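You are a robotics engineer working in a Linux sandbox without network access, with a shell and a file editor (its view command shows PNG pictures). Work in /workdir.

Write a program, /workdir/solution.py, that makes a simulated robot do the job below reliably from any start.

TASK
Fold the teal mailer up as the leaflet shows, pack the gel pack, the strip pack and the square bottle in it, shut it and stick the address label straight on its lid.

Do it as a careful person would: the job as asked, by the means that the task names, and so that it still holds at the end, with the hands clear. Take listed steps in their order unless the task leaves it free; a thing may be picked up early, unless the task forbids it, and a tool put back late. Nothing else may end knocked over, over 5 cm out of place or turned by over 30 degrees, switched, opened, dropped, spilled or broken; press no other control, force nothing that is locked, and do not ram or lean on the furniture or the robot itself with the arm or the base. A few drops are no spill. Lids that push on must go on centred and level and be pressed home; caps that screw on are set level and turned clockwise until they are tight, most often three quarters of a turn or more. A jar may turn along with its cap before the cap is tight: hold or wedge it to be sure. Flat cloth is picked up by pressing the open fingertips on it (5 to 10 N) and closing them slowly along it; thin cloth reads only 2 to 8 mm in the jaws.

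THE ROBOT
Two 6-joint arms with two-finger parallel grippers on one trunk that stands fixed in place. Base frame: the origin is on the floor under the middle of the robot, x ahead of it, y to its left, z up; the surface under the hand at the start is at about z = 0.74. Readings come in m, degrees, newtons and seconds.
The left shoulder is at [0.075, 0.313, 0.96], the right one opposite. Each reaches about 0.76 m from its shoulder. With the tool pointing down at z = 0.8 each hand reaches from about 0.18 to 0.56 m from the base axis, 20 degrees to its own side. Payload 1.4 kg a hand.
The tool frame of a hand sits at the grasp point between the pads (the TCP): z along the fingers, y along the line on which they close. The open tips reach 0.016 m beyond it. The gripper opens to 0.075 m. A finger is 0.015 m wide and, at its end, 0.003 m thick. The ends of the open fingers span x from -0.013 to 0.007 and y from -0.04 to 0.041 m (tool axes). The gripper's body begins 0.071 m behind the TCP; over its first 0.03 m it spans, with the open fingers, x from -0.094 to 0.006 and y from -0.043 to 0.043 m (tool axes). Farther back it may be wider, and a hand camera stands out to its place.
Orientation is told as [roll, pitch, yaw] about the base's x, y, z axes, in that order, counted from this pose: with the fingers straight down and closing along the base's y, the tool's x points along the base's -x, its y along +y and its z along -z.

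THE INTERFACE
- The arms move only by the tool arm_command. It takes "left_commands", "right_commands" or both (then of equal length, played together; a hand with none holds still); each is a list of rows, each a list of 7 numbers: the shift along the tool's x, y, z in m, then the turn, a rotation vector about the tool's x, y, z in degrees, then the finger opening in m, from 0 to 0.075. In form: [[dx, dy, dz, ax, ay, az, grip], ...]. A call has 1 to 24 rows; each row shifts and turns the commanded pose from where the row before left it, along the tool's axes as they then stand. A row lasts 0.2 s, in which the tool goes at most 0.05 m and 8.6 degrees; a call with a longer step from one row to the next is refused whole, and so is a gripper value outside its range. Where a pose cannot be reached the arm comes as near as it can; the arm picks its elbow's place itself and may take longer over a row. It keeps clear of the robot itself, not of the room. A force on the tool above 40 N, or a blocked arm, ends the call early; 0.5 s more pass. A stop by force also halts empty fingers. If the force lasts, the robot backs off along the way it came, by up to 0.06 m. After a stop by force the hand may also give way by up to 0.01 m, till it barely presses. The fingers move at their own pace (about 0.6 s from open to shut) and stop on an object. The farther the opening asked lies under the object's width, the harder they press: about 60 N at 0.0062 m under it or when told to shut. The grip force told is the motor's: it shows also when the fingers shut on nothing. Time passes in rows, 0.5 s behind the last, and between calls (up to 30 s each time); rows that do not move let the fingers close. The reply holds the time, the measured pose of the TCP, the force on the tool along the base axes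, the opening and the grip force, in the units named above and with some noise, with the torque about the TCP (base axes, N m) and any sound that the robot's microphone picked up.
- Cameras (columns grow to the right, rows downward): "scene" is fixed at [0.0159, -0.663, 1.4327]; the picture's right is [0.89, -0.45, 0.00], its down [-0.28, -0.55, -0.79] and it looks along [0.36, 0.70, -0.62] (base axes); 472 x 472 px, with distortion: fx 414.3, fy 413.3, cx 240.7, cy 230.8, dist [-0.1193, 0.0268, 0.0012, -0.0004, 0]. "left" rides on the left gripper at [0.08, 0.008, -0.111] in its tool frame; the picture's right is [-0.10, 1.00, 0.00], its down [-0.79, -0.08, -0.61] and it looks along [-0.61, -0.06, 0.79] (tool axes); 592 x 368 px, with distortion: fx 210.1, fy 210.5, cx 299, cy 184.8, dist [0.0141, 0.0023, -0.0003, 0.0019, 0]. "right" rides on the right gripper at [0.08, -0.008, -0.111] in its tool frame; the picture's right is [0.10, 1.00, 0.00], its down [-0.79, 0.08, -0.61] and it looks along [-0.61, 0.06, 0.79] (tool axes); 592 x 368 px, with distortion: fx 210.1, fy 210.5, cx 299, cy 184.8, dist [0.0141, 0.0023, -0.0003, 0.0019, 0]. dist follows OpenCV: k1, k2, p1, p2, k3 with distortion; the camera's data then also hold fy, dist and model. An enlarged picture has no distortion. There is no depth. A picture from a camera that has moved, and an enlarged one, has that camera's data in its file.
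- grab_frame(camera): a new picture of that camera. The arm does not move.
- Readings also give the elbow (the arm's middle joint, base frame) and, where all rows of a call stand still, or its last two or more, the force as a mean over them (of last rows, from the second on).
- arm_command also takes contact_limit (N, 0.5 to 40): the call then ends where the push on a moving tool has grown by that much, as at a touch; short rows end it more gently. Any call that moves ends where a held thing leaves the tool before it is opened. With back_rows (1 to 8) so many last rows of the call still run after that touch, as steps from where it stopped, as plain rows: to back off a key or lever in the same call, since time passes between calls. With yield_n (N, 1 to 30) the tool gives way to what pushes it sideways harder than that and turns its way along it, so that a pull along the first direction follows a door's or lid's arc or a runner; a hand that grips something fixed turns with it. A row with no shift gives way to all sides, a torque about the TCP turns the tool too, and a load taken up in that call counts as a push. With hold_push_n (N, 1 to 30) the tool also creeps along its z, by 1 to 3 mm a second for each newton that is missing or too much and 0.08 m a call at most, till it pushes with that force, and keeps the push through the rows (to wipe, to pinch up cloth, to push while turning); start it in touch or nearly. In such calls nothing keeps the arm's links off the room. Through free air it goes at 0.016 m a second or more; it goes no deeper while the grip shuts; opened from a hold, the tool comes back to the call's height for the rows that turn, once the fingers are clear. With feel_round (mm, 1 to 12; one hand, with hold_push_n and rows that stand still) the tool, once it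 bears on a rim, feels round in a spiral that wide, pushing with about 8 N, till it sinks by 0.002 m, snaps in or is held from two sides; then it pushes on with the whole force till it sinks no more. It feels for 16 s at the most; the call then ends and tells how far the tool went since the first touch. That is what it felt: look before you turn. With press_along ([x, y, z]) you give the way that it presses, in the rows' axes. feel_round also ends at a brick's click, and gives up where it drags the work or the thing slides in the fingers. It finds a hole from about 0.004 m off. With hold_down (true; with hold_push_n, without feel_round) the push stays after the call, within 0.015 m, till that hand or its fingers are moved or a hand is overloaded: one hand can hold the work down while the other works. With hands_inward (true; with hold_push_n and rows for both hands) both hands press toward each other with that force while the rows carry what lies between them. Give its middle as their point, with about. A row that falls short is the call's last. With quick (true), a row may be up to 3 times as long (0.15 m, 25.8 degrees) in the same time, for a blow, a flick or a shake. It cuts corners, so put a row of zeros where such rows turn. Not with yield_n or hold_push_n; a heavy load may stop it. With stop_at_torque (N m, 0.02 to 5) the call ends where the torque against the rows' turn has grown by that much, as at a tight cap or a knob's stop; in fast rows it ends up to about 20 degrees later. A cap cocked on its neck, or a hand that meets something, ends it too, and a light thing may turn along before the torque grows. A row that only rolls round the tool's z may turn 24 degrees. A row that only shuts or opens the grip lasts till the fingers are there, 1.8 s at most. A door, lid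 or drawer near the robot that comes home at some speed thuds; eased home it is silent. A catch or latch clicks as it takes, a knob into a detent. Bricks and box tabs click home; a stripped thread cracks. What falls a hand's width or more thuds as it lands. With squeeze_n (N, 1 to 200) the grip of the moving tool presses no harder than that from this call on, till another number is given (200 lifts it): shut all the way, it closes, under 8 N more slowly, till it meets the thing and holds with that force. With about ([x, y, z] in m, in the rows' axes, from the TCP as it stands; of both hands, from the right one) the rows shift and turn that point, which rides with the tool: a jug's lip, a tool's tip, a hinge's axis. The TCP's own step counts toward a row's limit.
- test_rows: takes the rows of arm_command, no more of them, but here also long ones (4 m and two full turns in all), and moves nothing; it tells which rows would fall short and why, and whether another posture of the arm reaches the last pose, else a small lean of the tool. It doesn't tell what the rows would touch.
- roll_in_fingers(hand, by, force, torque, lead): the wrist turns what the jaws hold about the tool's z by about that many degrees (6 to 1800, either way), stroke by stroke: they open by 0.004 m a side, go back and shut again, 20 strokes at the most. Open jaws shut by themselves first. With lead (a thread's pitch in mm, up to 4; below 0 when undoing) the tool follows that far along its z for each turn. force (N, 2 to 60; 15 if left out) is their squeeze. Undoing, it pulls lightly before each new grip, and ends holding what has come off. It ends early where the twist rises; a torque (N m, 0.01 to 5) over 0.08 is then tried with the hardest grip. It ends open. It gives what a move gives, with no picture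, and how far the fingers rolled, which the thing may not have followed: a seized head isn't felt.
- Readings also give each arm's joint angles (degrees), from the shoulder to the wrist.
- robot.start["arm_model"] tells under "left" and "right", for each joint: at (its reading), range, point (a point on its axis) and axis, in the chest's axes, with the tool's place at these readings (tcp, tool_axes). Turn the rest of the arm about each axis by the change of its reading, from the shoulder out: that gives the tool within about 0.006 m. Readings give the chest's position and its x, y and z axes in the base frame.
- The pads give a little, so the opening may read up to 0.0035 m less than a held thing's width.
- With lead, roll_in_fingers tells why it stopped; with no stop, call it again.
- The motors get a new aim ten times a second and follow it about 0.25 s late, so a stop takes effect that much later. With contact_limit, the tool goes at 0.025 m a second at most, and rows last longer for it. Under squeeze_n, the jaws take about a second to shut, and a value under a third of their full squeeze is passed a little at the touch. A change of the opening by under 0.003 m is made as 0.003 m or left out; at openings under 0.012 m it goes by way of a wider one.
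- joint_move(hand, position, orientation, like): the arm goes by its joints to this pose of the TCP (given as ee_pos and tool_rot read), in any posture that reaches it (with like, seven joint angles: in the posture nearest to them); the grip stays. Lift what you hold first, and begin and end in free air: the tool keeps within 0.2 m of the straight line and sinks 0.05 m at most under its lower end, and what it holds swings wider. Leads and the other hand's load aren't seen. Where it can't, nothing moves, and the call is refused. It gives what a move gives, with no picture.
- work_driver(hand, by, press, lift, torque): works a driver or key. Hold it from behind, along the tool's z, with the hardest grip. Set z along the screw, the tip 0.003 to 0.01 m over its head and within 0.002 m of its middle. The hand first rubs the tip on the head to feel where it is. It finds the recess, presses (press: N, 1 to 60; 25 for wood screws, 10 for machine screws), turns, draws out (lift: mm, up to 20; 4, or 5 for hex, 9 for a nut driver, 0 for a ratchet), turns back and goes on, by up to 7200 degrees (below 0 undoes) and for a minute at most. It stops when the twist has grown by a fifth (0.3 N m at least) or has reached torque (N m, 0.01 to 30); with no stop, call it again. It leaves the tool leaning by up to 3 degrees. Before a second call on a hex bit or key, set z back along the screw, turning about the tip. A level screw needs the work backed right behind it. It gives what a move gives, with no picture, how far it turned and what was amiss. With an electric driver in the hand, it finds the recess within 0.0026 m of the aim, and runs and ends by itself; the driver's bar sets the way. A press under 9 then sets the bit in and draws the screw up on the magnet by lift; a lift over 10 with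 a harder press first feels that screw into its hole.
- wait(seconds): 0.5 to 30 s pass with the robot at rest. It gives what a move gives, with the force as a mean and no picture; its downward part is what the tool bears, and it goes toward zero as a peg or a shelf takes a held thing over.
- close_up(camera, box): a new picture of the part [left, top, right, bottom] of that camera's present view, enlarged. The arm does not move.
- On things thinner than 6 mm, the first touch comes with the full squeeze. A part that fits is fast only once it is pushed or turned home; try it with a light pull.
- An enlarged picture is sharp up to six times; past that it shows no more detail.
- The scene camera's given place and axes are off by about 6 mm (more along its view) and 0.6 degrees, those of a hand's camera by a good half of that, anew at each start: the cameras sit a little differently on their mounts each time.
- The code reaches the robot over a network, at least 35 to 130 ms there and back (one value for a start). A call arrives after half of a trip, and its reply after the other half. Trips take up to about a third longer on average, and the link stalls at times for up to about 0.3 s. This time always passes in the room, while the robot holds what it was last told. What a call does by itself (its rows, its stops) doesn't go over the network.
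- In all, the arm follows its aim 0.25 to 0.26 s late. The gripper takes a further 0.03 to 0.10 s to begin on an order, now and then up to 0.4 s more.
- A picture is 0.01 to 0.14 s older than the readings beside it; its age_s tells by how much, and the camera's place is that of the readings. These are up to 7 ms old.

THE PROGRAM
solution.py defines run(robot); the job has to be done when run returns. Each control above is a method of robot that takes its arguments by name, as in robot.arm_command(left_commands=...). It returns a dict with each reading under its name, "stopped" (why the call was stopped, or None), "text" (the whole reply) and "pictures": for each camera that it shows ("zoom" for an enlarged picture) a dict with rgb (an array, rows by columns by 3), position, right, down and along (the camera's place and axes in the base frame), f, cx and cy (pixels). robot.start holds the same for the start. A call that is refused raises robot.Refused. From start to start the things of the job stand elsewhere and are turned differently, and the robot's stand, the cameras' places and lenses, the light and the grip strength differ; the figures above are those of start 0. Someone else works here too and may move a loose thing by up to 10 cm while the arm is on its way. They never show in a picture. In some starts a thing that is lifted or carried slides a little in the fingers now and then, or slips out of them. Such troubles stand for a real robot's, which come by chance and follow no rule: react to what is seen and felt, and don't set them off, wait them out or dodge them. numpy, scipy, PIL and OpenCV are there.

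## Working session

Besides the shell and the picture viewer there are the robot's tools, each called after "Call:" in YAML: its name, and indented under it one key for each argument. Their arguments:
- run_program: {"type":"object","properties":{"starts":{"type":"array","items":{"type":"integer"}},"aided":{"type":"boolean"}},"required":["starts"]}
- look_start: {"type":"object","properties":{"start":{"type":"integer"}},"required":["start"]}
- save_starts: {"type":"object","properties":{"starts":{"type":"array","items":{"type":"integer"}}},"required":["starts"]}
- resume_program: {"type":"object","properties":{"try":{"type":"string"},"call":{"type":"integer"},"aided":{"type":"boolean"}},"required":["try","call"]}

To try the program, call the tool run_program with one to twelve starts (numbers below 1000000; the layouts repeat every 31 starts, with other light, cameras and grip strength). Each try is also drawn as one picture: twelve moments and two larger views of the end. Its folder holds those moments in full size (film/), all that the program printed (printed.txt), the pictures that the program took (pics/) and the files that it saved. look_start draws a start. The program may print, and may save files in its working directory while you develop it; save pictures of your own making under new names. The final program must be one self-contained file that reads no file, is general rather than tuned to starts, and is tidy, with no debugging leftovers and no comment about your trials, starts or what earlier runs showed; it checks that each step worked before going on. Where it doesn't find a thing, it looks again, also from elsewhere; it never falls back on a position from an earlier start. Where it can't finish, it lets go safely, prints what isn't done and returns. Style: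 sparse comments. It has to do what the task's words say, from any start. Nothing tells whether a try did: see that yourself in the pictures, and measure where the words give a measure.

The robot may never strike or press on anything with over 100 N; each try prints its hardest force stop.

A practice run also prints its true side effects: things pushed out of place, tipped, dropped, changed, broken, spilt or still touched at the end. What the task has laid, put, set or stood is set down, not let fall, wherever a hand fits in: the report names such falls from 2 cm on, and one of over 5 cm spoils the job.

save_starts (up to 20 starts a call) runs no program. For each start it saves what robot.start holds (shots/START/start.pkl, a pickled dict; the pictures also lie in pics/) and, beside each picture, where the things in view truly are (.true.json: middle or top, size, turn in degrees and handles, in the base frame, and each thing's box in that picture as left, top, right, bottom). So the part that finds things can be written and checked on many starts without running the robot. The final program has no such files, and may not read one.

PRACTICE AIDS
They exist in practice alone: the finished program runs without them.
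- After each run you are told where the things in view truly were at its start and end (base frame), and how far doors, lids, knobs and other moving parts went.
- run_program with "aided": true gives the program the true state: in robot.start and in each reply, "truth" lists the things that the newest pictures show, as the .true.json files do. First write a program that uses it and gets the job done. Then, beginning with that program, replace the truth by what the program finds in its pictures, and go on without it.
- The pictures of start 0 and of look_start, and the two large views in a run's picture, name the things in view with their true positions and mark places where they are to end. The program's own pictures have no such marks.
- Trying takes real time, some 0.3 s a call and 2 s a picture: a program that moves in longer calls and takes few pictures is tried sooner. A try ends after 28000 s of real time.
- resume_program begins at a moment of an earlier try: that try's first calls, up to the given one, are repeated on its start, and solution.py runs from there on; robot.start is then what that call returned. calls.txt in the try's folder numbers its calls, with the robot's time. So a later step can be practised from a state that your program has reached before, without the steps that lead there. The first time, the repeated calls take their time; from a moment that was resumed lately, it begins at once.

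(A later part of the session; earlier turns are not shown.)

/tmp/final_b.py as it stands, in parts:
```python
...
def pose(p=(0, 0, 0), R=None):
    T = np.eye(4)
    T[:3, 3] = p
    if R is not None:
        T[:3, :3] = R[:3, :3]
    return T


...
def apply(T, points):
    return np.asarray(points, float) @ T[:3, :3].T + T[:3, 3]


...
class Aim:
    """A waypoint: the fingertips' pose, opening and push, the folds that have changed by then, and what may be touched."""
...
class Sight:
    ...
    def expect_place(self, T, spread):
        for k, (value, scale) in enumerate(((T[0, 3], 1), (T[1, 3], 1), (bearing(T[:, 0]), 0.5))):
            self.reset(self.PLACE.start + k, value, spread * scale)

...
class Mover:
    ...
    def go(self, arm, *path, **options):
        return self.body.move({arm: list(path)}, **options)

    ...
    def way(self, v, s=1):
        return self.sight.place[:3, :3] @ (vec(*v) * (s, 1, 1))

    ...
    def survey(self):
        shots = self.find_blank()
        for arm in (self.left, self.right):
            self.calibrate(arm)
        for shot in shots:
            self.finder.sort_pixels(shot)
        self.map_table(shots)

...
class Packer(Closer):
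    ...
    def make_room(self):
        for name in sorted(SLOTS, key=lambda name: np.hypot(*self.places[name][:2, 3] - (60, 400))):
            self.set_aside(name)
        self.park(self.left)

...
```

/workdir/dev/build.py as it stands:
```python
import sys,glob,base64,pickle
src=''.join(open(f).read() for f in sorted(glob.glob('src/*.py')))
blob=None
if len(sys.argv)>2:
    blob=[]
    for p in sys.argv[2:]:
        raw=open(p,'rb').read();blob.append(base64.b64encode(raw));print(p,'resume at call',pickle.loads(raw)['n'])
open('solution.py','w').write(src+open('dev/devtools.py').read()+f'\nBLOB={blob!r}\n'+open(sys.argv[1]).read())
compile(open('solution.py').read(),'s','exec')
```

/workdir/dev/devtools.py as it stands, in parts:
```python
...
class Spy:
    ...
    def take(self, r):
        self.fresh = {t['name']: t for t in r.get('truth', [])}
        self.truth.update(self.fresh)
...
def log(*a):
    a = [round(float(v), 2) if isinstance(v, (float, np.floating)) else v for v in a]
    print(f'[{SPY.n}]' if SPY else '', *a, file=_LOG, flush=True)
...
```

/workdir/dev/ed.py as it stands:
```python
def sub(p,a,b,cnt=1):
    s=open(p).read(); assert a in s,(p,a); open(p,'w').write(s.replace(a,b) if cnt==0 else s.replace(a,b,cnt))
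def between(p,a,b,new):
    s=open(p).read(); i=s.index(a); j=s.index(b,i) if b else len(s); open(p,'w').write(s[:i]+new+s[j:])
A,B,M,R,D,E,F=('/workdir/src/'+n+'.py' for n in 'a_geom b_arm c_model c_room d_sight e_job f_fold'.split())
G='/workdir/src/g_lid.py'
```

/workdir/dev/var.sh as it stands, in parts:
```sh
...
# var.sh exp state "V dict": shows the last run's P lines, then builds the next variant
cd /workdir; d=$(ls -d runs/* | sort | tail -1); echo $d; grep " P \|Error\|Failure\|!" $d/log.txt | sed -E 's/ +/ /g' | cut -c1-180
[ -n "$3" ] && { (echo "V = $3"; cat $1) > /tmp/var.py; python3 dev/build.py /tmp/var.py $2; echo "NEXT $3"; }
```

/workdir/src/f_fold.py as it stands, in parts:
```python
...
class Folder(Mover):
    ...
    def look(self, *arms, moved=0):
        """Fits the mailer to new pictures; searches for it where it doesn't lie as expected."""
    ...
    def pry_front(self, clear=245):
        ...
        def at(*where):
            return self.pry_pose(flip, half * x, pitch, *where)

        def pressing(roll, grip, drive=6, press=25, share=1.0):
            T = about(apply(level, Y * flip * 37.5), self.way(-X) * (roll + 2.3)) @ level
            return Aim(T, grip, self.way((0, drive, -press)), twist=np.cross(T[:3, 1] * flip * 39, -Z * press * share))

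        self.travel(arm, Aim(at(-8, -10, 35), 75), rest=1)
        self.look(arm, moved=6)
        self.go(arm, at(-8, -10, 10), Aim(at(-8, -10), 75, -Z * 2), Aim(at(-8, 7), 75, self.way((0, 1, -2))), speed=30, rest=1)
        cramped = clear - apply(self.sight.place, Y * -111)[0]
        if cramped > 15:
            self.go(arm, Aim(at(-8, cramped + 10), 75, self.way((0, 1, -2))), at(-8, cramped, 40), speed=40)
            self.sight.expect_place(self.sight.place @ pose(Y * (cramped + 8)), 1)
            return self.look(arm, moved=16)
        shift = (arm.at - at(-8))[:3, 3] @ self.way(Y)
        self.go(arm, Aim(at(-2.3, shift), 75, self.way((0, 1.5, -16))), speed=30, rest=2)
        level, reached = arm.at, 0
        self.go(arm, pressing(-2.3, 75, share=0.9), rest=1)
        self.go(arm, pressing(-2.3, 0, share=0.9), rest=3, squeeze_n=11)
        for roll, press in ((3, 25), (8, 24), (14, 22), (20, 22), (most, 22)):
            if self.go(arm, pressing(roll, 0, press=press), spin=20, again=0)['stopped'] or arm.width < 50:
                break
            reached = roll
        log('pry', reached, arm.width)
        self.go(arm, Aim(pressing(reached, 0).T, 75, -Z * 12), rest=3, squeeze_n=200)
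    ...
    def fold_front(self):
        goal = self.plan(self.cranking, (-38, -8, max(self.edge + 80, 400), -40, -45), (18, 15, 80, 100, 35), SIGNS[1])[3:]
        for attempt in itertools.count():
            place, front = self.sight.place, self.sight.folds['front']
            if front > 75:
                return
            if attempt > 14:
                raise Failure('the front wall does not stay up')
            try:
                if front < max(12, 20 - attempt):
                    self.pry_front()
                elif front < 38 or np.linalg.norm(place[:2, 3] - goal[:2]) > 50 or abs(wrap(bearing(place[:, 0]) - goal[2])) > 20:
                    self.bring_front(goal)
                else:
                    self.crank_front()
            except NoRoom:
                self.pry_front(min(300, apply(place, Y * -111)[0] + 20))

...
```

```bash
cd /workdir; python3 dev/final.py; for s in 124 136 139 153 1021; do echo == $s; grep -E "PROBE|plan prying" runs/139_start$s/log.txt | sed -E 's/^\[[0-9]+\] (PROBE )?//; s/ +/ /g' | paste - - | cut -c1-150 ; done
```

```text
2672 lines; longest 130 ; over 130: 0
== 124
plan prying [ 1. -1. 1. 45. 0. 28.] [16. 34. 46. 50. 50. 50.] 0.0 	{} [74. 73. 73.] 12 8.4 3.7
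{'share': 0.7} [73. 55. 37.] 0 -3.7 3.4	{'share': 0.5} [73. 36.] 0 -4.8 3.3
{'squeeze': 8} [74. 74. 74.] 11 8.1 3.0	{'squeeze': 15} [74. 59. 40.] 0 -2.9 3.2
{'drive': 2} [73. 59. 43.] 0 -5.3 3.3	{'drive': 10} [73. 67. 46.] 0 -5.1 3.2
{'pitch': -8} [74. 74. 74.] 13 2.3 3.6	{'pitch': 8} [73. 57. 40.] 0 -2.5 3.2
{'first': -4.5} [74. 71. 68.] 7 -4.2 4.7	{'lift_share': 0.8} [73. 39.] 0 -3.3 3.3
{'spin': 8} [75. 74. 74.] 10 6.2 3.5	{'press': 32} [72. 58. 37.] 0 -3.6 3.4
{'x': 25} [74. 71. 43.] 0 -8.6 3.9	{} [73. 66. 50.] 0 -6.4 3.8
{'share': 0.7} [74. 71. 55.] 0 -6.7 3.6	{'share': 0.5} [73. 58. 35.] 0 -7.2 3.4
{'squeeze': 8} [73. 73. 72.] 12 -0.2 1.7	{'squeeze': 15} [74. 73. 73.] 12 3.8 1.8
{'drive': 2} [72. 72. 72.] 12 -0.3 1.7	{'drive': 10} [69. 65. 43.] 1 -2.9 1.7
{'pitch': -8} [71. 71. 71.] 11 -0.6 1.6	{'pitch': 8} [73. 59. 42.] 0 -7.5 3.5
{'first': -4.5} [72. 71. 71.] 10 -0.4 3.2	{'lift_share': 0.8} [72. 72. 72.] 11 -0.2 1.8
{'spin': 8} [72. 72. 72.] 11 0.2 1.8	{'press': 32} [73. 72. 72.] 11 0.2 1.8
{'x': 25} [73. 72. 72.] 12 0.2 1.8	
== 136
plan prying [ 1. -1. 1. 45. 0. 28.] [ 10. 34. 161. 50. 50. 50.] 0.0 	{} [74. 57. 39.] 0 -7.1 3.1
{'share': 0.7} [75. 57. 39.] 0 -8.1 3.1	{'share': 0.5} [72. 71. 71.] 12 -0.8 1.7
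{'squeeze': 8} [73. 56. 39.] 0 -8.7 3.1	{'squeeze': 15} [70. 70. 70.] 12 -2.5 1.6
{'drive': 2} [72. 72. 71.] 12 -1.1 1.6	{'drive': 10} [71. 67. 41.] 1 -1.6 1.7
{'pitch': -8} [72. 72. 72.] 12 -1.1 1.5	{'pitch': 8} [73. 42.] 0 -7.7 2.9
{'first': -4.5} [74. 74. 74.] 12 2.1 4.5	{'lift_share': 0.8} [75. 74. 74.] 13 1.8 3.1
{'spin': 8} [74. 73. 73.] 11 0.7 3.0	{'press': 32} [74. 73. 73.] 11 1.0 3.1
{'x': 25} [74. 74. 74.] 12 6.5 1.7	{} [73. 54. 37.] 0 -4.8 3.2
{'share': 0.7} [75. 50. 34.] 0 -6.5 3.0	{'share': 0.5} [74. 56. 39.] 0 -6.9 2.7
{'squeeze': 8} [73. 73. 73.] 12 7.3 1.8	{'squeeze': 15} [74. 74. 74.] 12 2.3 1.6
{'drive': 2} [74. 74. 74.] 12 5.9 1.7	{'drive': 10} [74. 70. 46.] 1 6.6 1.8
{'pitch': -8} [74. 74. 74.] 12 6.1 1.5	{'pitch': 8} [72. 72. 72.] 12 0.3 1.6
{'first': -4.5} [73. 73. 73.] 12 7.7 2.7	{'lift_share': 0.8} [74. 74. 74.] 12 5.2 1.8
{'spin': 8} [74. 74. 74.] 13 7.4 1.6	{'press': 32} [74. 74. 74.] 12 8.8 1.8
{'x': 25} [75. 74. 74.] 14 5.2 1.5	
== 139
plan prying [ 1. 1. 1. 55. 20. 28.] [ 6. 14. 130. 50. 50. 50.] 0.0 	{} [71. 51. 30.] 0 -9.8 2.3
{'share': 0.7} [73. 52. 35.] 0 -10.0 2.3	{'share': 0.5} [74. 41.] 0 -11.3 2.2
{'squeeze': 8} [74. 73. 73.] 13 7.3 2.5	{'squeeze': 15} [73. 54. 34.] 0 -6.4 2.6
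{'drive': 2} [74. 55. 40.] 0 -8.0 2.5	{'drive': 10} [73. 55. 38.] 0 -8.7 2.4
{'pitch': -8} [62. 62. 62.] 11 -9.7 1.6	{'pitch': 8} [60. 59. 59.] 11 -12.9 1.6
{'first': -4.5} [63. 60. 60.] 10 -11.1 2.7	{'lift_share': 0.8} [59. 59. 59.] 10 -13.2 1.4
{'spin': 8} [64. 59. 59.] 11 -13.1 1.4	{'press': 32} [66. 30.] 0 -10.6 1.6
{'x': 25} [73. 57. 40.] 0 -5.0 2.8	{} [74. 54. 27.] 0 -8.6 2.4
{'share': 0.7} [73. 53. 32.] 0 -10.4 2.6	{'share': 0.5} [74. 48.] 0 -12.0 2.3
{'squeeze': 8} [73. 73. 72.] 16 1.2 2.4	{'squeeze': 15} [72. 53. 36.] 1 -7.0 2.3
{'drive': 2} [73. 46.] 1 -7.1 2.2	{'drive': 10} [74. 69. 69.] 8 6.7 2.1
{'pitch': -8} [62. 59. 59.] 14 -12.5 1.7	{'pitch': 8} [62. 62. 60.] 11 -10.6 1.5
{'first': -4.5} [63. 58. 58.] 10 -13.9 2.4	{'lift_share': 0.8} [61. 59. 59.] 12 -12.3 1.5
{'spin': 8} [60. 60. 60.] 14 -12.1 1.6	{'press': 32} [59. 58. 58.] 11 -13.6 1.4
{'x': 25} [61. 60. 60.] 13 -12.1 1.5	
== 153
plan prying [ 1. 1. 1. 46. 8. 25.] [ 6. 30. 137. 50. 50. 50.] 0.0 	{} [74. 53. 26.] 0 -8.6 2.3
{'share': 0.7} [74. 53. 35.] 0 -10.2 2.4	{'share': 0.5} [74. 54. 38.] 0 -11.4 2.6
{'squeeze': 8} [74. 53. 30.] 0 -13.3 2.7	{'squeeze': 15} [64. 64. 64.] 11 -8.2 1.7
{'drive': 2} [64. 43.] 0 -14.4 1.8	{'drive': 10} [75. 69. 64.] 1 -3.1 2.6
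{'pitch': -8} [62. 62. 62.] 12 -10.9 1.9	{'pitch': 8} [65. 51. 30.] 0 -14.4 1.5
{'first': -4.5} [60. 43.] 0 -15.0 4.1	{'lift_share': 0.8} [67. 53. 24.] 0 -13.3 1.7
{'spin': 8} [63. 57. 56.] 10 -14.2 1.8	{'press': 32} [68. 51. 33.] 0 -14.4 1.7
{'x': 25} [66. 35.] 0 -14.7 1.8	{} [75. 56. 11.] 0 -3.3 2.7
{'share': 0.7} [74. 52. 35.] 0 -7.4 2.8	{'share': 0.5} [75. 53. 32.] 0 -9.1 2.2
{'squeeze': 8} [74. 53. 36.] 0 -12.4 2.5	{'squeeze': 15} [65. 58. 58.] 10 -13.3 1.8
{'drive': 2} [74. 52. 12.] 0 -12.4 2.3	{'drive': 10} [66. 57. 36.] 0 -12.6 1.8
{'pitch': -8} [71. 70. 70.] 12 -2.4 2.1	{'pitch': 8} [75. 47.] 0 -2.6 2.8
{'first': -4.5} [72. 72. 71.] 10 5.9 4.4	{'lift_share': 0.8} [75. 47.] 0 -3.8 2.8
{'spin': 8} [74. 74. 74.] 12 2.5 2.7	{'press': 32} [75. 74. 73.] 12 0.5 2.5
{'x': 25} [74. 74. 74.] 14 1.5 2.9	
== 1021
plan prying [ 1. 1. 1. 46. 8. 25.] [ 6. 30. 136. 50. 50. 50.] 0.0 	{} [74. 53. 35.] 0 -8.5 2.1
{'share': 0.7} [75. 53. 6.] 0 -9.4 1.7	{'share': 0.5} [75. 53. 35.] 0 -11.7 2.1
{'squeeze': 8} [73. 51. 33.] 0 -13.8 1.7	{'squeeze': 15} [65. 58. 58.] 10 -13.9 1.7
{'drive': 2} [60. 59. 58.] 11 -13.6 1.6	{'drive': 10} [68. 60. 41.] 0 -11.0 1.5
{'pitch': -8} [60. 60. 59.] 11 -12.4 1.6	{'pitch': 8} [66. 60. 60.] 11 -12.6 1.4
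{'first': -4.5} [61. 57. 57.] 10 -11.8 3.2	{'lift_share': 0.8} [74. 52. 0.] 0 -7.9 2.2
{'spin': 8} [74. 53. 21.] 0 -10.7 2.0	{'press': 32} [70. 46.] 0 -12.8 1.5
{'x': 25} [74. 74. 73.] 13 0.6 2.4	{} [73. 43.] 0 -2.3 2.2
{'share': 0.7} [74. 73. 73.] 13 9.0 2.1	{'share': 0.5} [75. 74. 74.] 13 0.8 2.2
{'squeeze': 8} [73. 72. 72.] 13 -0.5 2.1	{'squeeze': 15} [74. 73. 72.] 13 0.1 2.4
{'drive': 2} [74. 73. 73.] 13 -0.1 2.4	{'drive': 10} [74. 70. 65.] 1 0.7 2.3
{'pitch': -8} [61. 61. 60.] 12 -8.8 1.6	{'pitch': 8} [61. 61. 61.] 11 -11.3 1.5
{'first': -4.5} [62. 59. 59.] 10 -10.5 3.3	{'lift_share': 0.8} [62. 62. 62.] 11 -9.7 1.6
{'spin': 8} [62. 61. 61.] 11 -10.7 1.6	{'press': 32} [68. 62. 62.] 10 -10.2 1.5
{'x': 25} [63. 63. 62.] 12 -9.5 1.4	
```

```bash
cd /workdir; cp -r src /tmp/src_before139; cat > /tmp/p.py <<'EOF'
exec(open('/workdir/dev/ed.py').read())
p='/workdir/src/f_fold.py'
sub(p,"""        self.go(arm, at(-8, -10, 10), Aim(at(-8, -10), 75, -Z * 2), Aim(at(-8, 7), 75, self.way((0, 1, -2))), speed=30, rest=1)
        cramped = clear - apply(self.sight.place, Y * -111)[0]
        if cramped > 15:
            self.go(arm, Aim(at(-8, cramped + 10), 75, self.way((0, 1, -2))), at(-8, cramped, 40), speed=40)
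            self.sight.expect_place(self.sight.place @ pose(Y * (cramped + 8)), 1)
            return self.look(arm, moved=16)
        shift = (arm.at - at(-8))[:3, 3] @ self.way(Y)
        self.go(arm, Aim(at(-2.3, shift), 75, self.way((0, 1.5, -16))), speed=30, rest=2)
""","""        self.go(arm, at(-8, -10, 10), Aim(at(-8, -10), 75, -Z * 2), speed=30, rest=2)
        rise = max(0, (arm.at - at(-8))[2, 3])
        for push in (1, 2.5, 4, 6):
            self.go(arm, Aim(at(-8, 7, rise), 75, self.way((0, push, -2))), speed=30, rest=2)
            shift = (arm.at - at(-8))[:3, 3] @ self.way(Y)
            if shift > 1:
                break
        log('edge met', rise, push, shift)
        cramped = clear - apply(self.sight.place, Y * -111)[0]
        if cramped > 15:
            self.go(arm, Aim(at(-8, cramped + 10, rise), 75, self.way((0, push, -2))), at(-8, cramped, 40), speed=40)
            self.sight.expect_place(self.sight.place @ pose(Y * (cramped + 8)), 1)
            return self.look(arm, moved=16)
        self.go(arm, Aim(at(-2.3, shift, rise), 75, self.way((0, 1.5, -16))), speed=30, rest=2)
""")
sub(p,"if attempt > 14:","if attempt > 30:")
sub(p,"if front < max(12, 20 - attempt):","if front < max(12, min(18, 21 - attempt / 2)):")
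EOF
python3 /tmp/p.py; cat > exp/e71.py <<'EOF'
def experiment(job):
    job.survey(); job.make_room(); job.fold_front()
EOF
python3 dev/build.py exp/e71.py
```

```text
(no output)
```

Call:
run_program:
  starts: [124,139,146,153,1021,132]
  aided: true

```text
start 124: the program ran to its end; ended at 255 s after 147 calls; force stops 0; side effects: none; picture: runs/140_start124/film.png
truly, at the start (base frame, m): teal mailer middle [0.364, 0.006, 0.741], turned -101.0 degrees; gel pack middle [0.546, 0.207, 0.748], turned 161.0 degrees; teal mailer inside top [0.367, 0.005, 0.743], turned -101.0 degrees; strip pack middle [0.404, 0.346, 0.748], turned -76.0 degrees; square bottle middle [0.312, 0.286, 0.755], turned 113.0 degrees; address label middle [0.407, -0.37, 0.815], turned -76.0 degrees; teal mailer right outer wall middle [0.339, -0.119, 0.741], turned to -0.0 degrees (shut 90.0, open 0.0); teal mailer left wall top middle [0.394, 0.163, 0.741], turned to 0.0 degrees (shut 90.0, open 0.0); teal mailer left inner wall middle [0.4, 0.194, 0.741], turned to 0.0 degrees (shut 90.0, open 0.0); teal mailer right front ear middle [0.261, -0.095, 0.741], turned to -0.0 degrees (shut 90.0, open 0.0); teal mailer left front ear middle [0.306, 0.138, 0.741], turned to -0.0 degrees (shut 90.0, open 0.0); teal mailer left outer wall middle [0.388, 0.131, 0.741], turned to -0.0 degrees (shut 90.0, open 0.0); teal mailer right wall top middle [0.333, -0.151, 0.741], turned to 0.0 degrees (shut 90.0, open 0.0); teal mailer right inner wall middle [0.327, -0.182, 0.741], turned to 0.0 degrees (shut 90.0, open 0.0); teal mailer front wall middle [0.282, 0.022, 0.741], turned to 0.0 degrees (shut 90.0, open 0.0); teal mailer right back ear middle [0.421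, -0.126, 0.741], turned to 0.0 degrees (shut 90.0, open 0.0)
truly, at the end (base frame, m): teal mailer middle [0.398, -0.033, 0.742], turned -45.0 degrees; gel pack middle [0.515, 0.39, 0.748], turned 150.0 degrees; teal mailer inside top [0.401, -0.03, 0.743], turned -45.0 degrees; strip pack middle [0.423, 0.496, 0.748], turned -90.0 degrees; square bottle middle [0.32, 0.495, 0.755], turned 119.0 degrees; address label middle [0.407, -0.37, 0.815], turned -76.0 degrees; label feeder middle [0.443, -0.361, 0.777], turned -76.0 degrees; teal mailer right front ear middle [0.432, -0.163, 0.768], turned to -30.4 degrees (shut 90.0, open 0.0); teal mailer left inner wall middle [0.263, 0.103, 0.742], turned to -0.0 degrees (shut 90.0, open 0.0); teal mailer left lid wing middle [0.438, 0.161, 0.742], turned to 0.3 degrees (shut 90.0, open 0.0); teal mailer left back ear middle [0.372, 0.109, 0.742], turned to 0.4 degrees (shut 90.0, open 0.0); teal mailer front wall middle [0.358, -0.073, 0.77], turned to 84.7 degrees (shut 90.0, open 0.0); teal mailer left wall top middle [0.285, 0.08, 0.742], turned to 0.0 degrees (shut 90.0, open 0.0); teal mailer left outer wall middle [0.308, 0.057, 0.742], turned to 0.2 degrees (shut 90.0, open 0.0); teal mailer right outer wall middle [0.489, -0.123, 0.742], turned to 0.1 degrees (shut 90.0, open 0.0); teal mailer left front ear middle [0.268, 0.0, 0.768], turned to -30.4 degrees (shut 90.0, open 0.0)
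truly, parts that move: teal mailer right outer wall turns from 90 (shut) to 0 (open) degrees: -0 at the start, -0 to 0.5 on the way, 0.1 at the end; teal mailer left wall top turns from 90 (shut) to 0 (open) degrees: 0 at the start, 0 to 0 on the way, 0 at the end; teal mailer left inner wall turns from 90 (shut) to 0 (open) degrees: 0 at the start, 0 to 0 on the way, -0 at the end; teal mailer right front ear turns from 90 (shut) to 0 (open) degrees: -0 at the start, -55.2 to -0 on the way, -30.4 at the end; teal mailer left front ear turns from 90 (shut) to 0 (open) degrees: -0 at the start, -55.2 to -0 on the way, -30.4 at the end; teal mailer left outer wall turns from 90 (shut) to 0 (open) degrees: -0 at the start, -0 to 0.4 on the way, 0.2 at the end; teal mailer right wall top turns from 90 (shut) to 0 (open) degrees: 0 at the start, -0.1 to 0.1 on the way, 0.1 at the end; teal mailer right inner wall turns from 90 (shut) to 0 (open) degrees: 0 at the start, -0.1 to 0 on the way, -0.1 at the end

start 139: the program ran to its end; ended at 340 s after 195 calls; force stops 0; side effects: none; picture: runs/140_start139/film.png
truly, at the start (base frame, m): teal mailer middle [0.474, 0.003, 0.741], turned -87.0 degrees; gel pack middle [0.664, 0.285, 0.748], turned 114.0 degrees; teal mailer inside top [0.478, 0.004, 0.743], turned -87.0 degrees; strip pack middle [0.473, 0.314, 0.748], turned -19.0 degrees; square bottle middle [0.421, 0.43, 0.755], turned -115.0 degrees; address label middle [0.517, -0.391, 0.815], turned -56.0 degrees; teal mailer right front ear middle [0.398, -0.119, 0.741], turned to -0.0 degrees (shut 90.0, open 0.0); teal mailer front wall middle [0.392, 0.0, 0.741], turned to 0.0 degrees (shut 90.0, open 0.0); teal mailer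 right outer wall middle [0.48, -0.124, 0.741], turned to -0.0 degrees (shut 90.0, open 0.0); teal mailer right wall top middle [0.482, -0.156, 0.741], turned to 0.0 degrees (shut 90.0, open 0.0); teal mailer left front ear middle [0.388, 0.118, 0.741], turned to -0.0 degrees (shut 90.0, open 0.0); teal mailer right inner wall middle [0.483, -0.188, 0.741], turned to 0.0 degrees (shut 90.0, open 0.0); teal mailer left inner wall middle [0.466, 0.195, 0.741], turned to 0.0 degrees (shut 90.0, open 0.0); teal mailer left wall top middle [0.467, 0.163, 0.741], turned to 0.0 degrees (shut 90.0, open 0.0); teal mailer left outer wall middle [0.469, 0.131, 0.741], turned to -0.0 degrees (shut 90.0, open 0.0); teal mailer right back ear middle [0.561, -0.111, 0.741], turned to 0.0 degrees (shut 90.0, open 0.0)
truly, at the end (base frame, m): teal mailer middle [0.454, -0.014, 0.742], turned -39.0 degrees; gel pack middle [0.513, 0.401, 0.748], turned 90.0 degrees; teal mailer inside top [0.456, -0.011, 0.743], turned -39.0 degrees; strip pack middle [0.485, 0.521, 0.748], turned -30.0 degrees; square bottle middle [0.421, 0.43, 0.755], turned -115.0 degrees; address label middle [0.517, -0.391, 0.815], turned -56.0 degrees; teal mailer left inner wall middle [0.304, 0.106, 0.742], turned to -0.0 degrees (shut 90.0, open 0.0); teal mailer left wall top middle [0.329, 0.086, 0.742], turned to -0.0 degrees (shut 90.0, open 0.0); teal mailer left back ear middle [0.412, 0.124, 0.742], turned to 1.1 degrees (shut 90.0, open 0.0); teal mailer left lid wing middle [0.472, 0.182, 0.742], turned to 1.0 degrees (shut 90.0, open 0.0); teal mailer right front ear middle [0.501, -0.139, 0.768], turned to -30.0 degrees (shut 90.0, open 0.0); teal mailer front wall middle [0.418, -0.058, 0.77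], turned to 84.9 degrees (shut 90.0, open 0.0); teal mailer left outer wall middle [0.354, 0.066, 0.742], turned to 0.2 degrees (shut 90.0, open 0.0); label feeder middle [0.548, -0.37, 0.777], turned -56.0 degrees; teal mailer left front ear middle [0.321, 0.005, 0.768], turned to -30.0 degrees (shut 90.0, open 0.0); teal mailer right outer wall middle [0.553, -0.094, 0.742], turned to 0.1 degrees (shut 90.0, open 0.0)
truly, parts that move: teal mailer right front ear turns from 90 (shut) to 0 (open) degrees: -0 at the start, -54.5 to -0 on the way, -30 at the end; teal mailer front wall turns from 90 (shut) to 0 (open) degrees: 0 at the start, 0 to 155.2 on the way, 84.9 at the end; teal mailer right outer wall turns from 90 (shut) to 0 (open) degrees: -0 at the start, -0 to 0.4 on the way, 0.1 at the end; teal mailer right wall top turns from 90 (shut) to 0 (open) degrees: 0 at the start, 0 to 0 on the way, 0 at the end; teal mailer left front ear turns from 90 (shut) to 0 (open) degrees: -0 at the start, -54.5 to -0 on the way, -30 at the end; teal mailer right inner wall turns from 90 (shut) to 0 (open) degrees: 0 at the start, 0 to 0 on the way, -0 at the end; teal mailer left inner wall turns from 90 (shut) to 0 (open) degrees: 0 at the start, 0 to 0 on the way, -0 at the end; teal mailer left wall top turns from 90 (shut) to 0 (open) degrees: 0 at the start, 0 to 0 on the way, -0 at the end

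start 146: the program ran to its end; ended at 259 s after 144 calls; force stops 1, the hardest at 40 N; side effects: none; picture: runs/140_start146/film.png
truly, at the start (base frame, m): teal mailer middle [0.406, -0.006, 0.741], turned -63.0 degrees; gel pack middle [0.612, 0.219, 0.748], turned 176.0 degrees; teal mailer inside top [0.41, -0.004, 0.743], turned -63.0 degrees; strip pack middle [0.462, 0.296, 0.748], turned 81.0 degrees; square bottle middle [0.6, 0.128, 0.758], turned -22.0 degrees; address label middle [0.552, -0.405, 0.815], turned -105.0 degrees; teal mailer front wall middle [0.333, -0.044, 0.741], turned to 0.0 degrees (shut 90.0, open 0.0); teal mailer right front ear middle [0.388, -0.149, 0.741], turned to -0.0 degrees (shut 90.0, open 0.0); teal mailer right outer wall middle [0.464, -0.119, 0.741], turned to -0.0 degrees (shut 90.0, open 0.0); teal mailer left front ear middle [0.279, 0.062, 0.741], turned to -0.0 degrees (shut 90.0, open 0.0); teal mailer right wall top middle [0.479, -0.148, 0.741], turned to 0.0 degrees (shut 90.0, open 0.0); teal mailer right inner wall middle [0.494, -0.176, 0.741], turned to 0.0 degrees (shut 90.0, open 0.0); teal mailer left outer wall middle [0.348, 0.108, 0.741], turned to -0.0 degrees (shut 90.0, open 0.0); teal mailer back wall middle [0.48, 0.032, 0.741], turned to -0.0 degrees (shut 90.0, open 0.0); teal mailer right back ear middle [0.533, -0.074, 0.741], turned to 0.0 degrees (shut 90.0, open 0.0); teal mailer left wall top middle [0.333, 0.136, 0.741], turned to 0.0 degrees (shut 90.0, open 0.0)
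truly, at the end (base frame, m): teal mailer middle [0.401, -0.04, 0.742], turned -47.0 degrees; gel pack middle [0.515, 0.37, 0.748], turned 179.0 degrees; teal mailer inside top [0.404, -0.037, 0.743], turned -47.0 degrees; strip pack middle [0.461, 0.494, 0.748], turned 89.0 degrees; square bottle middle [0.374, 0.404, 0.755], turned -32.0 degrees; address label middle [0.552, -0.405, 0.815], turned -105.0 degrees; teal mailer right front ear middle [0.431, -0.171, 0.768], turned to -27.3 degrees (shut 90.0, open 0.0); teal mailer left inner wall middle [0.269, 0.1, 0.742], turned to -0.0 degrees (shut 90.0, open 0.0); teal mailer left back ear middle [0.379, 0.103, 0.742], turned to 0.7 degrees (shut 90.0, open 0.0); teal mailer left lid wing middle [0.447, 0.152, 0.742], turned to 0.6 degrees (shut 90.0, open 0.0); teal mailer left wall top middle [0.291, 0.077, 0.742], turned to 0.0 degrees (shut 90.0, open 0.0); teal mailer front wall middle [0.359, -0.079, 0.77], turned to 84.0 degrees (shut 90.0, open 0.0); teal mailer left outer wall middle [0.313, 0.053, 0.742], turned to 0.0 degrees (shut 90.0, open 0.0); teal mailer right outer wall middle [0.488, -0.133, 0.742], turned to 0.0 degrees (shut 90.0, open 0.0); teal mailer left front ear middle [0.272, -0.002, 0.768], turned to -27.3 degrees (shut 90.0, open 0.0); teal mailer right wall top middle [0.51, -0.156, 0.742], turned to 0.0 degrees (shut 90.0, open 0.0)
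truly, parts that move: teal mailer front wall turns from 90 (shut) to 0 (open) degrees: 0 at the start, 0 to 153.9 on the way, 84 at the end; teal mailer right front ear turns from 90 (shut) to 0 (open) degrees: -0 at the start, -50.2 to -0 on the way, -27.3 at the end; teal mailer right outer wall turns from 90 (shut) to 0 (open) degrees: -0 at the start, -0 to 0.4 on the way, 0 at the end; teal mailer left front ear turns from 90 (shut) to 0 (open) degrees: -0 at the start, -50.2 to -0 on the way, -27.3 at the end; teal mailer right wall top turns from 90 (shut) to 0 (open) degrees: 0 at the start, 0 to 0 on the way, 0 at the end; teal mailer right inner wall turns from 90 (shut) to 0 (open) degrees: 0 at the start, 0 to 0 on the way, 0 at the end; teal mailer left outer wall turns from 90 (shut) to 0 (open) degrees: -0 at the start, -0 to 0.7 on the way, 0 at the end; teal mailer back wall turns from 90 (shut) to 0 (open) degrees: -0 at the start, -0 to 0.3 on the way, -0 at the end

start 153: the program ran to its end; ended at 379 s after 260 calls; force stops 1, the hardest at 40 N; side effects: wj mailer is still touched; wj mailer front is still touched; picture: runs/140_start153/film.png
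truly, at the start (base frame, m): teal mailer middle [0.464, -0.009, 0.741], turned -81.0 degrees; gel pack middle [0.536, 0.409, 0.748], turned 38.0 degrees; teal mailer inside top [0.468, -0.008, 0.743], turned -81.0 degrees; strip pack middle [0.643, 0.301, 0.748], turned -40.0 degrees; square bottle middle [0.437, 0.296, 0.755], turned 99.0 degrees; address label middle [0.565, -0.284, 0.815], turned -126.0 degrees; teal mailer right inner wall middle [0.496, -0.198, 0.741], turned to 0.0 degrees (shut 90.0, open 0.0); teal mailer right front ear middle [0.403, -0.14, 0.741], turned to -0.0 degrees (shut 90.0, open 0.0); label feeder middle [0.595, -0.306, 0.777], turned -126.0 degrees; teal mailer right wall top middle [0.491, -0.167, 0.741], turned to 0.0 degrees (shut 90.0, open 0.0); teal mailer right outer wall middle [0.485, -0.135, 0.741], turned to -0.0 degrees (shut 90.0, open 0.0); manifold lid middle [0.443, 0.774, 0.765], turned -90.0 degrees
truly, at the end (base frame, m): teal mailer middle [0.583, 0.015, 0.741], turned -79.0 degrees; teal mailer inside top [0.587, 0.015, 0.743], turned -79.0 degrees; strip pack middle [0.415, 0.389, 0.748], turned 119.0 degrees; address label middle [0.565, -0.284, 0.815], turned -126.0 degrees; teal mailer left front ear middle [0.483, 0.116, 0.754], turned to 0.0 degrees (shut 90.0, open 0.0); teal mailer front wall middle [0.505, -0.001, 0.755], turned to 28.0 degrees (shut 90.0, open 0.0); teal mailer left outer wall middle [0.558, 0.14, 0.742], turned to 0.0 degrees (shut 90.0, open 0.0); teal mailer left wall top middle [0.552, 0.171, 0.742], turned to -0.0 degrees (shut 90.0, open 0.0); teal mailer right front ear middle [0.529, -0.117, 0.754], turned to 0.0 degrees (shut 90.0, open 0.0); teal mailer left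 inner wall middle [0.545, 0.203, 0.742], turned to -0.0 degrees (shut 90.0, open 0.0); teal mailer left back ear middle [0.64, 0.147, 0.742], turned to 0.0 degrees (shut 90.0, open 0.0); teal mailer back wall middle [0.664, 0.031, 0.741], turned to -0.0 degrees (shut 90.0, open 0.0); teal mailer right outer wall middle [0.608, -0.11, 0.742], turned to 0.0 degrees (shut 90.0, open 0.0); teal mailer right wall top middle [0.614, -0.142, 0.742], turned to 0.0 degrees (shut 90.0, open 0.0); teal mailer right inner wall middle [0.62, -0.173, 0.742], turned to 0.0 degrees (shut 90.0, open 0.0); teal mailer left lid wing middle [0.724, 0.153, 0.742], turned to 0.0 degrees (shut 90.0, open 0.0)
truly, parts that move: teal mailer right inner wall turns from 90 (shut) to 0 (open) degrees: 0 at the start, 0 to 0 on the way, 0 at the end; teal mailer right front ear turns from 90 (shut) to 0 (open) degrees: -0 at the start, -0 to 0.1 on the way, 0 at the end; teal mailer right wall top turns from 90 (shut) to 0 (open) degrees: 0 at the start, 0 to 0 on the way, 0 at the end; teal mailer right outer wall turns from 90 (shut) to 0 (open) degrees: -0 at the start, -0 to 0.1 on the way, 0 at the end; teal mailer left inner wall turns from 90 (shut) to 0 (open) degrees: 0 at the start, 0 to 0 on the way, -0 at the end; teal mailer left wall top turns from 90 (shut) to 0 (open) degrees: 0 at the start, 0 to 0 on the way, -0 at the end; teal mailer left front ear turns from 90 (shut) to 0 (open) degrees: -0 at the start, -0 to -0 on the way, 0 at the end; teal mailer left outer wall turns from 90 (shut) to 0 (open) degrees: -0 at the start, -0 to 0.1 on the way, 0 at the end
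EXC

start 1021: the program ran to its end; ended at 323 s after 178 calls; force stops 0; side effects: none; picture: runs/140_start1021/film.png
truly, at the start (base frame, m): teal mailer middle [0.464, -0.009, 0.741], turned -81.0 degrees; gel pack middle [0.536, 0.409, 0.748], turned 38.0 degrees; teal mailer inside top [0.468, -0.008, 0.743], turned -81.0 degrees; strip pack middle [0.643, 0.301, 0.748], turned -40.0 degrees; square bottle middle [0.437, 0.296, 0.755], turned 99.0 degrees; address label middle [0.565, -0.284, 0.815], turned -126.0 degrees; teal mailer right inner wall middle [0.496, -0.198, 0.741], turned to 0.0 degrees (shut 90.0, open 0.0); teal mailer right front ear middle [0.403, -0.14, 0.741], turned to -0.0 degrees (shut 90.0, open 0.0); label feeder middle [0.595, -0.306, 0.777], turned -126.0 degrees; teal mailer right wall top middle [0.491, -0.167, 0.741], turned to 0.0 degrees (shut 90.0, open 0.0); teal mailer right outer wall middle [0.485, -0.135, 0.741], turned to -0.0 degrees (shut 90.0, open 0.0); manifold lid middle [0.443, 0.774, 0.765], turned -90.0 degrees
truly, at the end (base frame, m): teal mailer middle [0.454, -0.002, 0.742], turned -34.0 degrees; gel pack middle [0.531, 0.413, 0.748], turned 59.0 degrees; teal mailer inside top [0.456, 0.001, 0.743], turned -34.0 degrees; strip pack middle [0.419, 0.355, 0.748], turned -1.0 degrees; square bottle middle [0.441, 0.485, 0.755], turned 88.0 degrees; address label middle [0.565, -0.284, 0.815], turned -126.0 degrees; teal mailer left inner wall middle [0.295, 0.105, 0.742], turned to -0.1 degrees (shut 90.0, open 0.0); teal mailer left lid wing middle [0.457, 0.195, 0.742], turned to 0.8 degrees (shut 90.0, open 0.0); teal mailer left back ear middle [0.402, 0.132,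 0.742], turned to 0.8 degrees (shut 90.0, open 0.0); teal mailer left wall top middle [0.322, 0.088, 0.742], turned to -0.1 degrees (shut 90.0, open 0.0); teal mailer left outer wall middle [0.348, 0.069, 0.742], turned to 0.2 degrees (shut 90.0, open 0.0); teal mailer left front ear middle [0.32, 0.007, 0.768], turned to -26.6 degrees (shut 90.0, open 0.0); teal mailer front wall middle [0.422, -0.05, 0.77], turned to 83.2 degrees (shut 90.0, open 0.0); teal mailer right front ear middle [0.512, -0.123, 0.768], turned to -26.6 degrees (shut 90.0, open 0.0); teal mailer lid middle [0.546, 0.134, 0.742], turned to 0.1 degrees (shut 90.0, open 0.0); label feeder middle [0.595, -0.306, 0.777], turned -126.0 degrees
truly, parts that move: teal mailer right inner wall turns from 90 (shut) to 0 (open) degrees: 0 at the start, 0 to 0 on the way, -0 at the end; teal mailer right front ear turns from 90 (shut) to 0 (open) degrees: -0 at the start, -49.2 to -0 on the way, -26.6 at the end; teal mailer right wall top turns from 90 (shut) to 0 (open) degrees: 0 at the start, 0 to 0.1 on the way, 0.1 at the end; teal mailer right outer wall turns from 90 (shut) to 0 (open) degrees: -0 at the start, -0 to 0.8 on the way, 0 at the end; teal mailer left inner wall turns from 90 (shut) to 0 (open) degrees: 0 at the start, -0.1 to 0 on the way, -0.1 at the end; teal mailer left wall top turns from 90 (shut) to 0 (open) degrees: 0 at the start, -0.1 to 0 on the way, -0.1 at the end; teal mailer left front ear turns from 90 (shut) to 0 (open) degrees: -0 at the start, -49.2 to -0 on the way, -26.6 at the end; teal mailer left outer wall turns from 90 (shut) to 0 (open) degrees: -0 at the start, -0 to 0.8 on the way, 0.2 at the end

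start 132: the program ran to its end; ended at 311 s after 167 calls; force stops 0; side effects: none; picture: runs/140_start132/film.png
truly, at the start (base frame, m): teal mailer middle [0.306, 0.038, 0.741], turned -103.0 degrees; gel pack middle [0.53, 0.139, 0.75], turned -23.0 degrees; teal mailer inside top [0.31, 0.037, 0.743], turned -103.0 degrees; strip pack middle [0.548, 0.256, 0.748], turned -48.0 degrees; square bottle middle [0.305, 0.366, 0.755], turned 125.0 degrees; address label middle [0.378, -0.392, 0.815], turned -59.0 degrees; teal mailer right back ear middle [0.358, -0.097, 0.741], turned to -0.0 degrees (shut 90.0, open 0.0); teal mailer left inner wall middle [0.35, 0.224, 0.741], turned to -0.0 degrees (shut 90.0, open 0.0); teal mailer right outer wall middle [0.277, -0.087, 0.741], turned to 0.0 degrees (shut 90.0, open 0.0); teal mailer left wall top middle [0.343, 0.193, 0.741], turned to -0.0 degrees (shut 90.0, open 0.0); teal mailer right wall top middle [0.269, -0.118, 0.741], turned to 0.0 degrees (shut 90.0, open 0.0); teal mailer left outer wall middle [0.335, 0.162, 0.741], turned to -0.0 degrees (shut 90.0, open 0.0); teal mailer right inner wall middle [0.262, -0.149, 0.741], turned to 0.0 degrees (shut 90.0, open 0.0); teal mailer left front ear middle [0.254, 0.172, 0.741], turned to -0.0 degrees (shut 90.0, open 0.0); teal mailer right lid wing middle [0.442, -0.106, 0.741], turned to 0.0 degrees (shut 90.0, open 0.0); teal mailer right front ear middle [0.2, -0.059, 0.741], turned to 0.0 degrees (shut 90.0, open 0.0)
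truly, at the end (base frame, m): teal mailer middle [0.421, -0.043, 0.742], turned -45.0 degrees; gel pack middle [0.482, 0.392, 0.748], turned -30.0 degrees; teal mailer inside top [0.424, -0.04, 0.743], turned -45.0 degrees; strip pack middle [0.511, 0.498, 0.748], turned -60.0 degrees; square bottle middle [0.306, 0.493, 0.755], turned 120.0 degrees; address label middle [0.378, -0.392, 0.815], turned -59.0 degrees; label feeder middle [0.41, -0.373, 0.777], turned -59.0 degrees; teal mailer right front ear middle [0.455, -0.173, 0.768], turned to -27.7 degrees (shut 90.0, open 0.0); teal mailer front wall middle [0.381, -0.083, 0.77], turned to 84.4 degrees (shut 90.0, open 0.0); teal mailer left inner wall middle [0.286, 0.093, 0.742], turned to 0.0 degrees (shut 90.0, open 0.0); teal mailer left lid wing middle [0.461, 0.15, 0.742], turned to 0.2 degrees (shut 90.0, open 0.0); teal mailer left back ear middle [0.395, 0.099, 0.742], turned to 0.2 degrees (shut 90.0, open 0.0); teal mailer left wall top middle [0.308, 0.07, 0.742], turned to 0.0 degrees (shut 90.0, open 0.0); teal mailer left outer wall middle [0.331, 0.048, 0.742], turned to -0.0 degrees (shut 90.0, open 0.0); teal mailer right outer wall middle [0.511, -0.133, 0.742], turned to 0.0 degrees (shut 90.0, open 0.0); teal mailer right wall top middle [0.534, -0.156, 0.742], turned to -0.0 degrees (shut 90.0, open 0.0)
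truly, parts that move: teal mailer right back ear turns from 90 (shut) to 0 (open) degrees: -0 at the start, -0 to 0.1 on the way, 0.1 at the end; teal mailer left inner wall turns from 90 (shut) to 0 (open) degrees: -0 at the start, -0 to -0 on the way, 0 at the end; teal mailer right outer wall turns from 90 (shut) to 0 (open) degrees: 0 at the start, 0 to 0.3 on the way, 0 at the end; teal mailer left wall top turns from 90 (shut) to 0 (open) degrees: -0 at the start, -0 to -0 on the way, 0 at the end; teal mailer right wall top turns from 90 (shut) to 0 (open) degrees: 0 at the start, 0 to 0 on the way, -0 at the end; teal mailer left outer wall turns from 90 (shut) to 0 (open) degrees: -0 at the start, -0 to 0.2 on the way, -0 at the end; teal mailer right inner wall turns from 90 (shut) to 0 (open) degrees: 0 at the start, 0 to 0 on the way, 0 at the end; teal mailer left front ear turns from 90 (shut) to 0 (open) degrees: -0 at the start, -50.8 to -0 on the way, -27.7 at the end
```

```bash
cd /workdir; python3 dev/final.py; cat > dev/pries.sh <<'EOF'
#!/bin/bash
cd /workdir; for d in runs/$1_*; do s=${d##*start}; echo -n "$s L$((s%31)): "; awk '/SAVED fold_front/{exit} /edge met/{printf "e(%s,%s,%s)",$4,$5,$6} / pry /{printf "pry(%s,%s)", $3,$4; w=1; next} /front taken/{printf "take(%s,%s)",$4,$6; w=1; next} /look/{ if(w){ if(match($0,/front=[0-9]+/)) printf "%s | ", substr($0,RSTART+6,RLENGTH-6); else printf "0 | "; w=0}}' $d/log.txt; echo; done
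EOF
chmod +x dev/pries.sh; dev/pries.sh 140; grep -E "plan|!|Error|Fail|File" runs/140_start153/log.txt | cut -c1-220 | tail -32
```

```text
2677 lines; longest 130 ; over 130: 0
1021 L29: e(0,6,-6.16)pry(3,31.6)0 | e(0,6,-8.06)pry(0,46.0)0 | e(0,6,1.58)pry(25.51,68.4)13 | e(0,6,1.52)pry(25.52,64.8)21 | take(56.24,2.6)41 | take(65,2.4)43 | take(65,2.0)83 | 
124 L0: e(0,1,8.13)pry(28.0,70.6)13 | e(0,6,-5.41)pry(28.0,54.4)13 | e(0.15,4,7.71)pry(28.0,56.8)19 | take(53.42,2.6)42 | take(65,2.4)85 | 
132 L8: e(0,6,-9.44)e(0,2.5,18.55)pry(8,47.8)3 | e(0,1,6.05)pry(14,40.5)8 | e(0,1,4.22)pry(28.0,66.0)20 | take(54.62,2.5)37 | take(65,4.0)41 | take(65,2.2)84 | 
139 L15: e(0,6,-7.55)pry(3,33.3)0 | e(0,6,-8.66)pry(3,23.5)0 | e(0,6,-10.84)pry(0,39.1)0 | e(0,1,6.34)pry(27.37,68.7)14 | e(0,6,-4.37)pry(28.0,59.5)16 | e(0,6,-5.48)pry(28.0,56.7)19 | take(53.08,2.7)42 | take(65,2.2)85 | 
146 L22: e(1.17,1,3.87)pry(28.0,70.2)14 | e(1.14,1,3.11)pry(14,59.9)16 | e(0.78,2.5,6.86)pry(28.0,52.1)21 | take(55.97,2.4)40 | take(65,2.2)84 | 
153 L29: e(0,6,-6.34)pry(3,31.9)0 | e(0,6,-8.19)pry(3,31.7)0 | e(0,6,-9.84)pry(3,37.8)0 | e(0,6,-11.05)pry(3,35.2)0 | e(0,2.5,22.04)pry(0,47.9)0 | e(0.22,2.5,9.71)pry(3,45.6)0 | e(1.03,4,15.95)pry(8,24.1)0 | e(0.6,2.5,21.09)pry(0,44.8)0 | e(0.31,1,3.95)pry(8,19.9)0 | e(0,1,2.9)pry(14,31.7)0 | e(0,2.5,13.75)pry(20,62.3)8 | e(0,2.5,18.31)
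[30] plan moving [ 0.  0. 10.] [ 20.  60. 190.  50.  42.  50.] 0.0 
[42] plan moving [  0. 180.  10.] [ 30.  49. 241.  50.  21.  50.] 0.0 
[54] plan moving [ 3.  0. 29.] [  3.  43. 166.  32.  13.  50.] 0.26 6l.reach[  5.  37.  92.  64.  26. 116.]=3
[69] plan cranking [  1. -40. -10. 443.   2. -43.] [ 6. 15. 63. 50. 50. 50.] 0.02 
[69] plan prying [ 1.  1.  1. 46.  8. 25.] [  6.  30. 136.  50.  50.  50.] 0.0 
[87] plan prying [ 1.  1.  1. 47.  9. 25.] [  6.  29. 139.  50.  50.  50.] 0.0 
[104] plan prying [ 1.  1.  1. 48.  9. 24.] [  6.  29. 142.  50.  50.  50.] 0.0 
[121] plan prying [ 1.  1.  1. 46. 10. 24.] [  6.  29. 143.  50.  50.  50.] 0.0 
[138] plan prying [ 1.  1.  1. 46. 11. 24.] [  6.  28. 146.  50.  50.  50.] 0.0 
[152] plan prying [ 1.  1.  1. 45. 17. 22.] [  6.  23. 170.  50.  50.  50.] 0.0 
[167] plan prying [ 1.  1.  1. 42. 22. 20.] [  6.  15. 185.  50.  50.  50.] 0.0 
[184] plan prying [ -1.   1.  -1.  67. -22.  28.] [ 22.  29. 157.  50.  50.   7.] 0.49 0l.arms=7
[198] plan prying [ -1.   1.  -1.  67. -21.  30.] [  6.  29. 172.  50.  50.  14.] 0.09 
[213] plan prying [ -1.   1.  -1.  67. -19.  27.] [  5.  31. 179.  50.  50.  11.] 0.24 0l.arms=11
[229] plan prying [ -1.   1.  -1.  65. -18.  26.] [  5.  32. 184.  50.  50.   6.] 0.55 0l.arms=6
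[243]    ! arm_command stopped in row 2 (left hand): the force on the tool passed its limit a []
[247] plan prying [ -1.   1.  -1.  63. -19.  21.] [  6.  35. 201.  50.  50.  14.] 0.08 
  File "solution.py", line 2825, in run
  File "solution.py", line 2900, in experiment
  File "solution.py", line 1513, in fold_front
  File "solution.py", line 1409, in pry_front
  File "solution.py", line 1039, in go
  File "solution.py", line 270, in move
  File "solution.py", line 215, in commands
    raise Failure(f'the {self.name} arm cannot reach far enough')
<run_path>.Failure: the left arm cannot reach far enough
```

```bash
cd /workdir; sed -n 69,104p runs/140_start153/calls.txt | cut -c1-230; sed -n 60,100p dev/devtools.py | cut -c1-200
```

```text
69 116.8 s arm_command
70 123.0 s arm_command
71 124.2 s arm_command
72 124.2 s close_up
73 124.3 s grab_frame
74 127.0 s arm_command
75 128.6 s arm_command
76 129.8 s arm_command
77 131.0 s arm_command
78 132.2 s arm_command
79 134.1 s arm_command
80 135.7 s arm_command
81 137.1 s arm_command
82 138.6 s arm_command
83 139.8 s arm_command
84 141.9 s arm_command
85 143.7 s arm_command
86 143.8 s close_up
87 143.9 s grab_frame
88 145.5 s arm_command
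89 145.6 s close_up
90 145.7 s grab_frame
91 148.3 s arm_command
92 149.9 s arm_command
93 151.0 s arm_command
94 152.2 s arm_command
95 153.4 s arm_command
96 155.4 s arm_command
97 157.0 s arm_command
98 158.4 s arm_command
99 159.9 s arm_command
100 161.2 s arm_command
101 163.4 s arm_command
102 165.2 s arm_command
103 165.2 s close_up
104 165.3 s grab_frame
    d = min((pickle.loads(base64.b64decode(b)) for b in blob), key=lambda d: sum(np.linalg.norm(Arm(n, r).read[:3, 3] - d[n]['read'][:3, 3]) for n in SIDE))
    SPY.base = d['n']
    SPY.start = {**r, 'pictures': {c: {**p, 'rgb': np.zeros(p['rgb'], 'u1')} for c, p in d['pictures'].items()}}
    job = Job(SPY)
    vars(job).update({k: Pinch(*v[1:]) if isinstance(v, tuple) and v[:1] == ('Pinch',) else v for k, v in d['job'].items()}); vars(job.left).update(d['left']); vars(job.right).update(d['right'])
    job.finder.free, job.finder.tints = d.get('finder', (True, {}))
    job.sight.mount = d['mount']; job.sight.keep(d['x'], d['P']); job.body.note(r)
    return job
def run(robot):
    global SPY
    SPY = Spy(robot); t0 = time.time()
    try:
        experiment(restore(BLOB) if BLOB else Job(SPY))
    except Exception:
        log(traceback.format_exc()); print('EXC')
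    log('real', time.time() - t0, 'cpu', time.process_time())
import os
START = int(os.getcwd().split('start')[-1]) if 'start' in os.getcwd() else 0
def ang(*names): f = true_folds(); return ','.join(f'{f[n]:.0f}' if n in f else '?' for n in names)
def tf(name): return true_folds(False).get(name, 0)
def sync(job, place=True, cam='scene'):
    """take the folds (and the place if it has moved) from the truth"""
    for k, v in true_folds(False).items(): job.sight.expect(k, v, 3)
    m = SPY.truth['teal mailer']; T = flat(m['centre'][0] * 1000, m['centre'][1] * 1000, m['yaw'])
    d = inv(job.sight.place) @ T
    if np.linalg.norm(d[:2, 3]) > 4 or abs(bearing(d[:, 0])) > 1.6: job.sight.expect_place(T, 3); log('moved', d[:2, 3], bearing(d[:, 0]))
def wrench(job, arm):
    q = inverse(arm.side, arm.read)[0]; given = inverse(arm.side, arm.sent)[0] - q
    tau = (given - FRICTION * arm.slack) * STIFFNESS
    W = np.array([rotvec(forward(arm.side, q + d) @ inv(forward(arm.side, q))) for d in np.eye(6) / 100]) * 100
    s = np.linalg.lstsq(np.c_[levers(arm.side, q), W * 100] / (STIFFNESS * FRICTION)[:, None], tau / (STIFFNESS * FRICTION), rcond=0.02)[0]
    B = job.sight.place[:3, :3].T
    return f"F{B @ s[:3]} M{(B @ s[3:] * 10).round()}cNm ft{(B @ SPY.last[arm.name + '_ft_torque'] * 100).round()} dR{B @ rotvec(arm.goal @ inv(arm.at))} dp{B @ (arm.goal - arm.at)[:3, 3]} w{arm.width
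def look(job, cam, spread=6):
    S = job.sight; shot = S.shoot(cam); old = S.place
    for k, v in true_folds(False).items(): S.expect(k, v, 2)
    S.expect_place(S.place, spread); r = S.fit([shot], (14, 10, 6, 4, 3)); d = inv(old) @ S.place
    log('look', cam, r, d[:3, 3], bearing(d[:, 0]))
def true_things(job, edge):
    job.edge = edge
    for n, size in (('gel pack', (90, 48, 17)), ('strip pack', (85, 36, 17)), ('square bottle', (85, 30, 30))):
```

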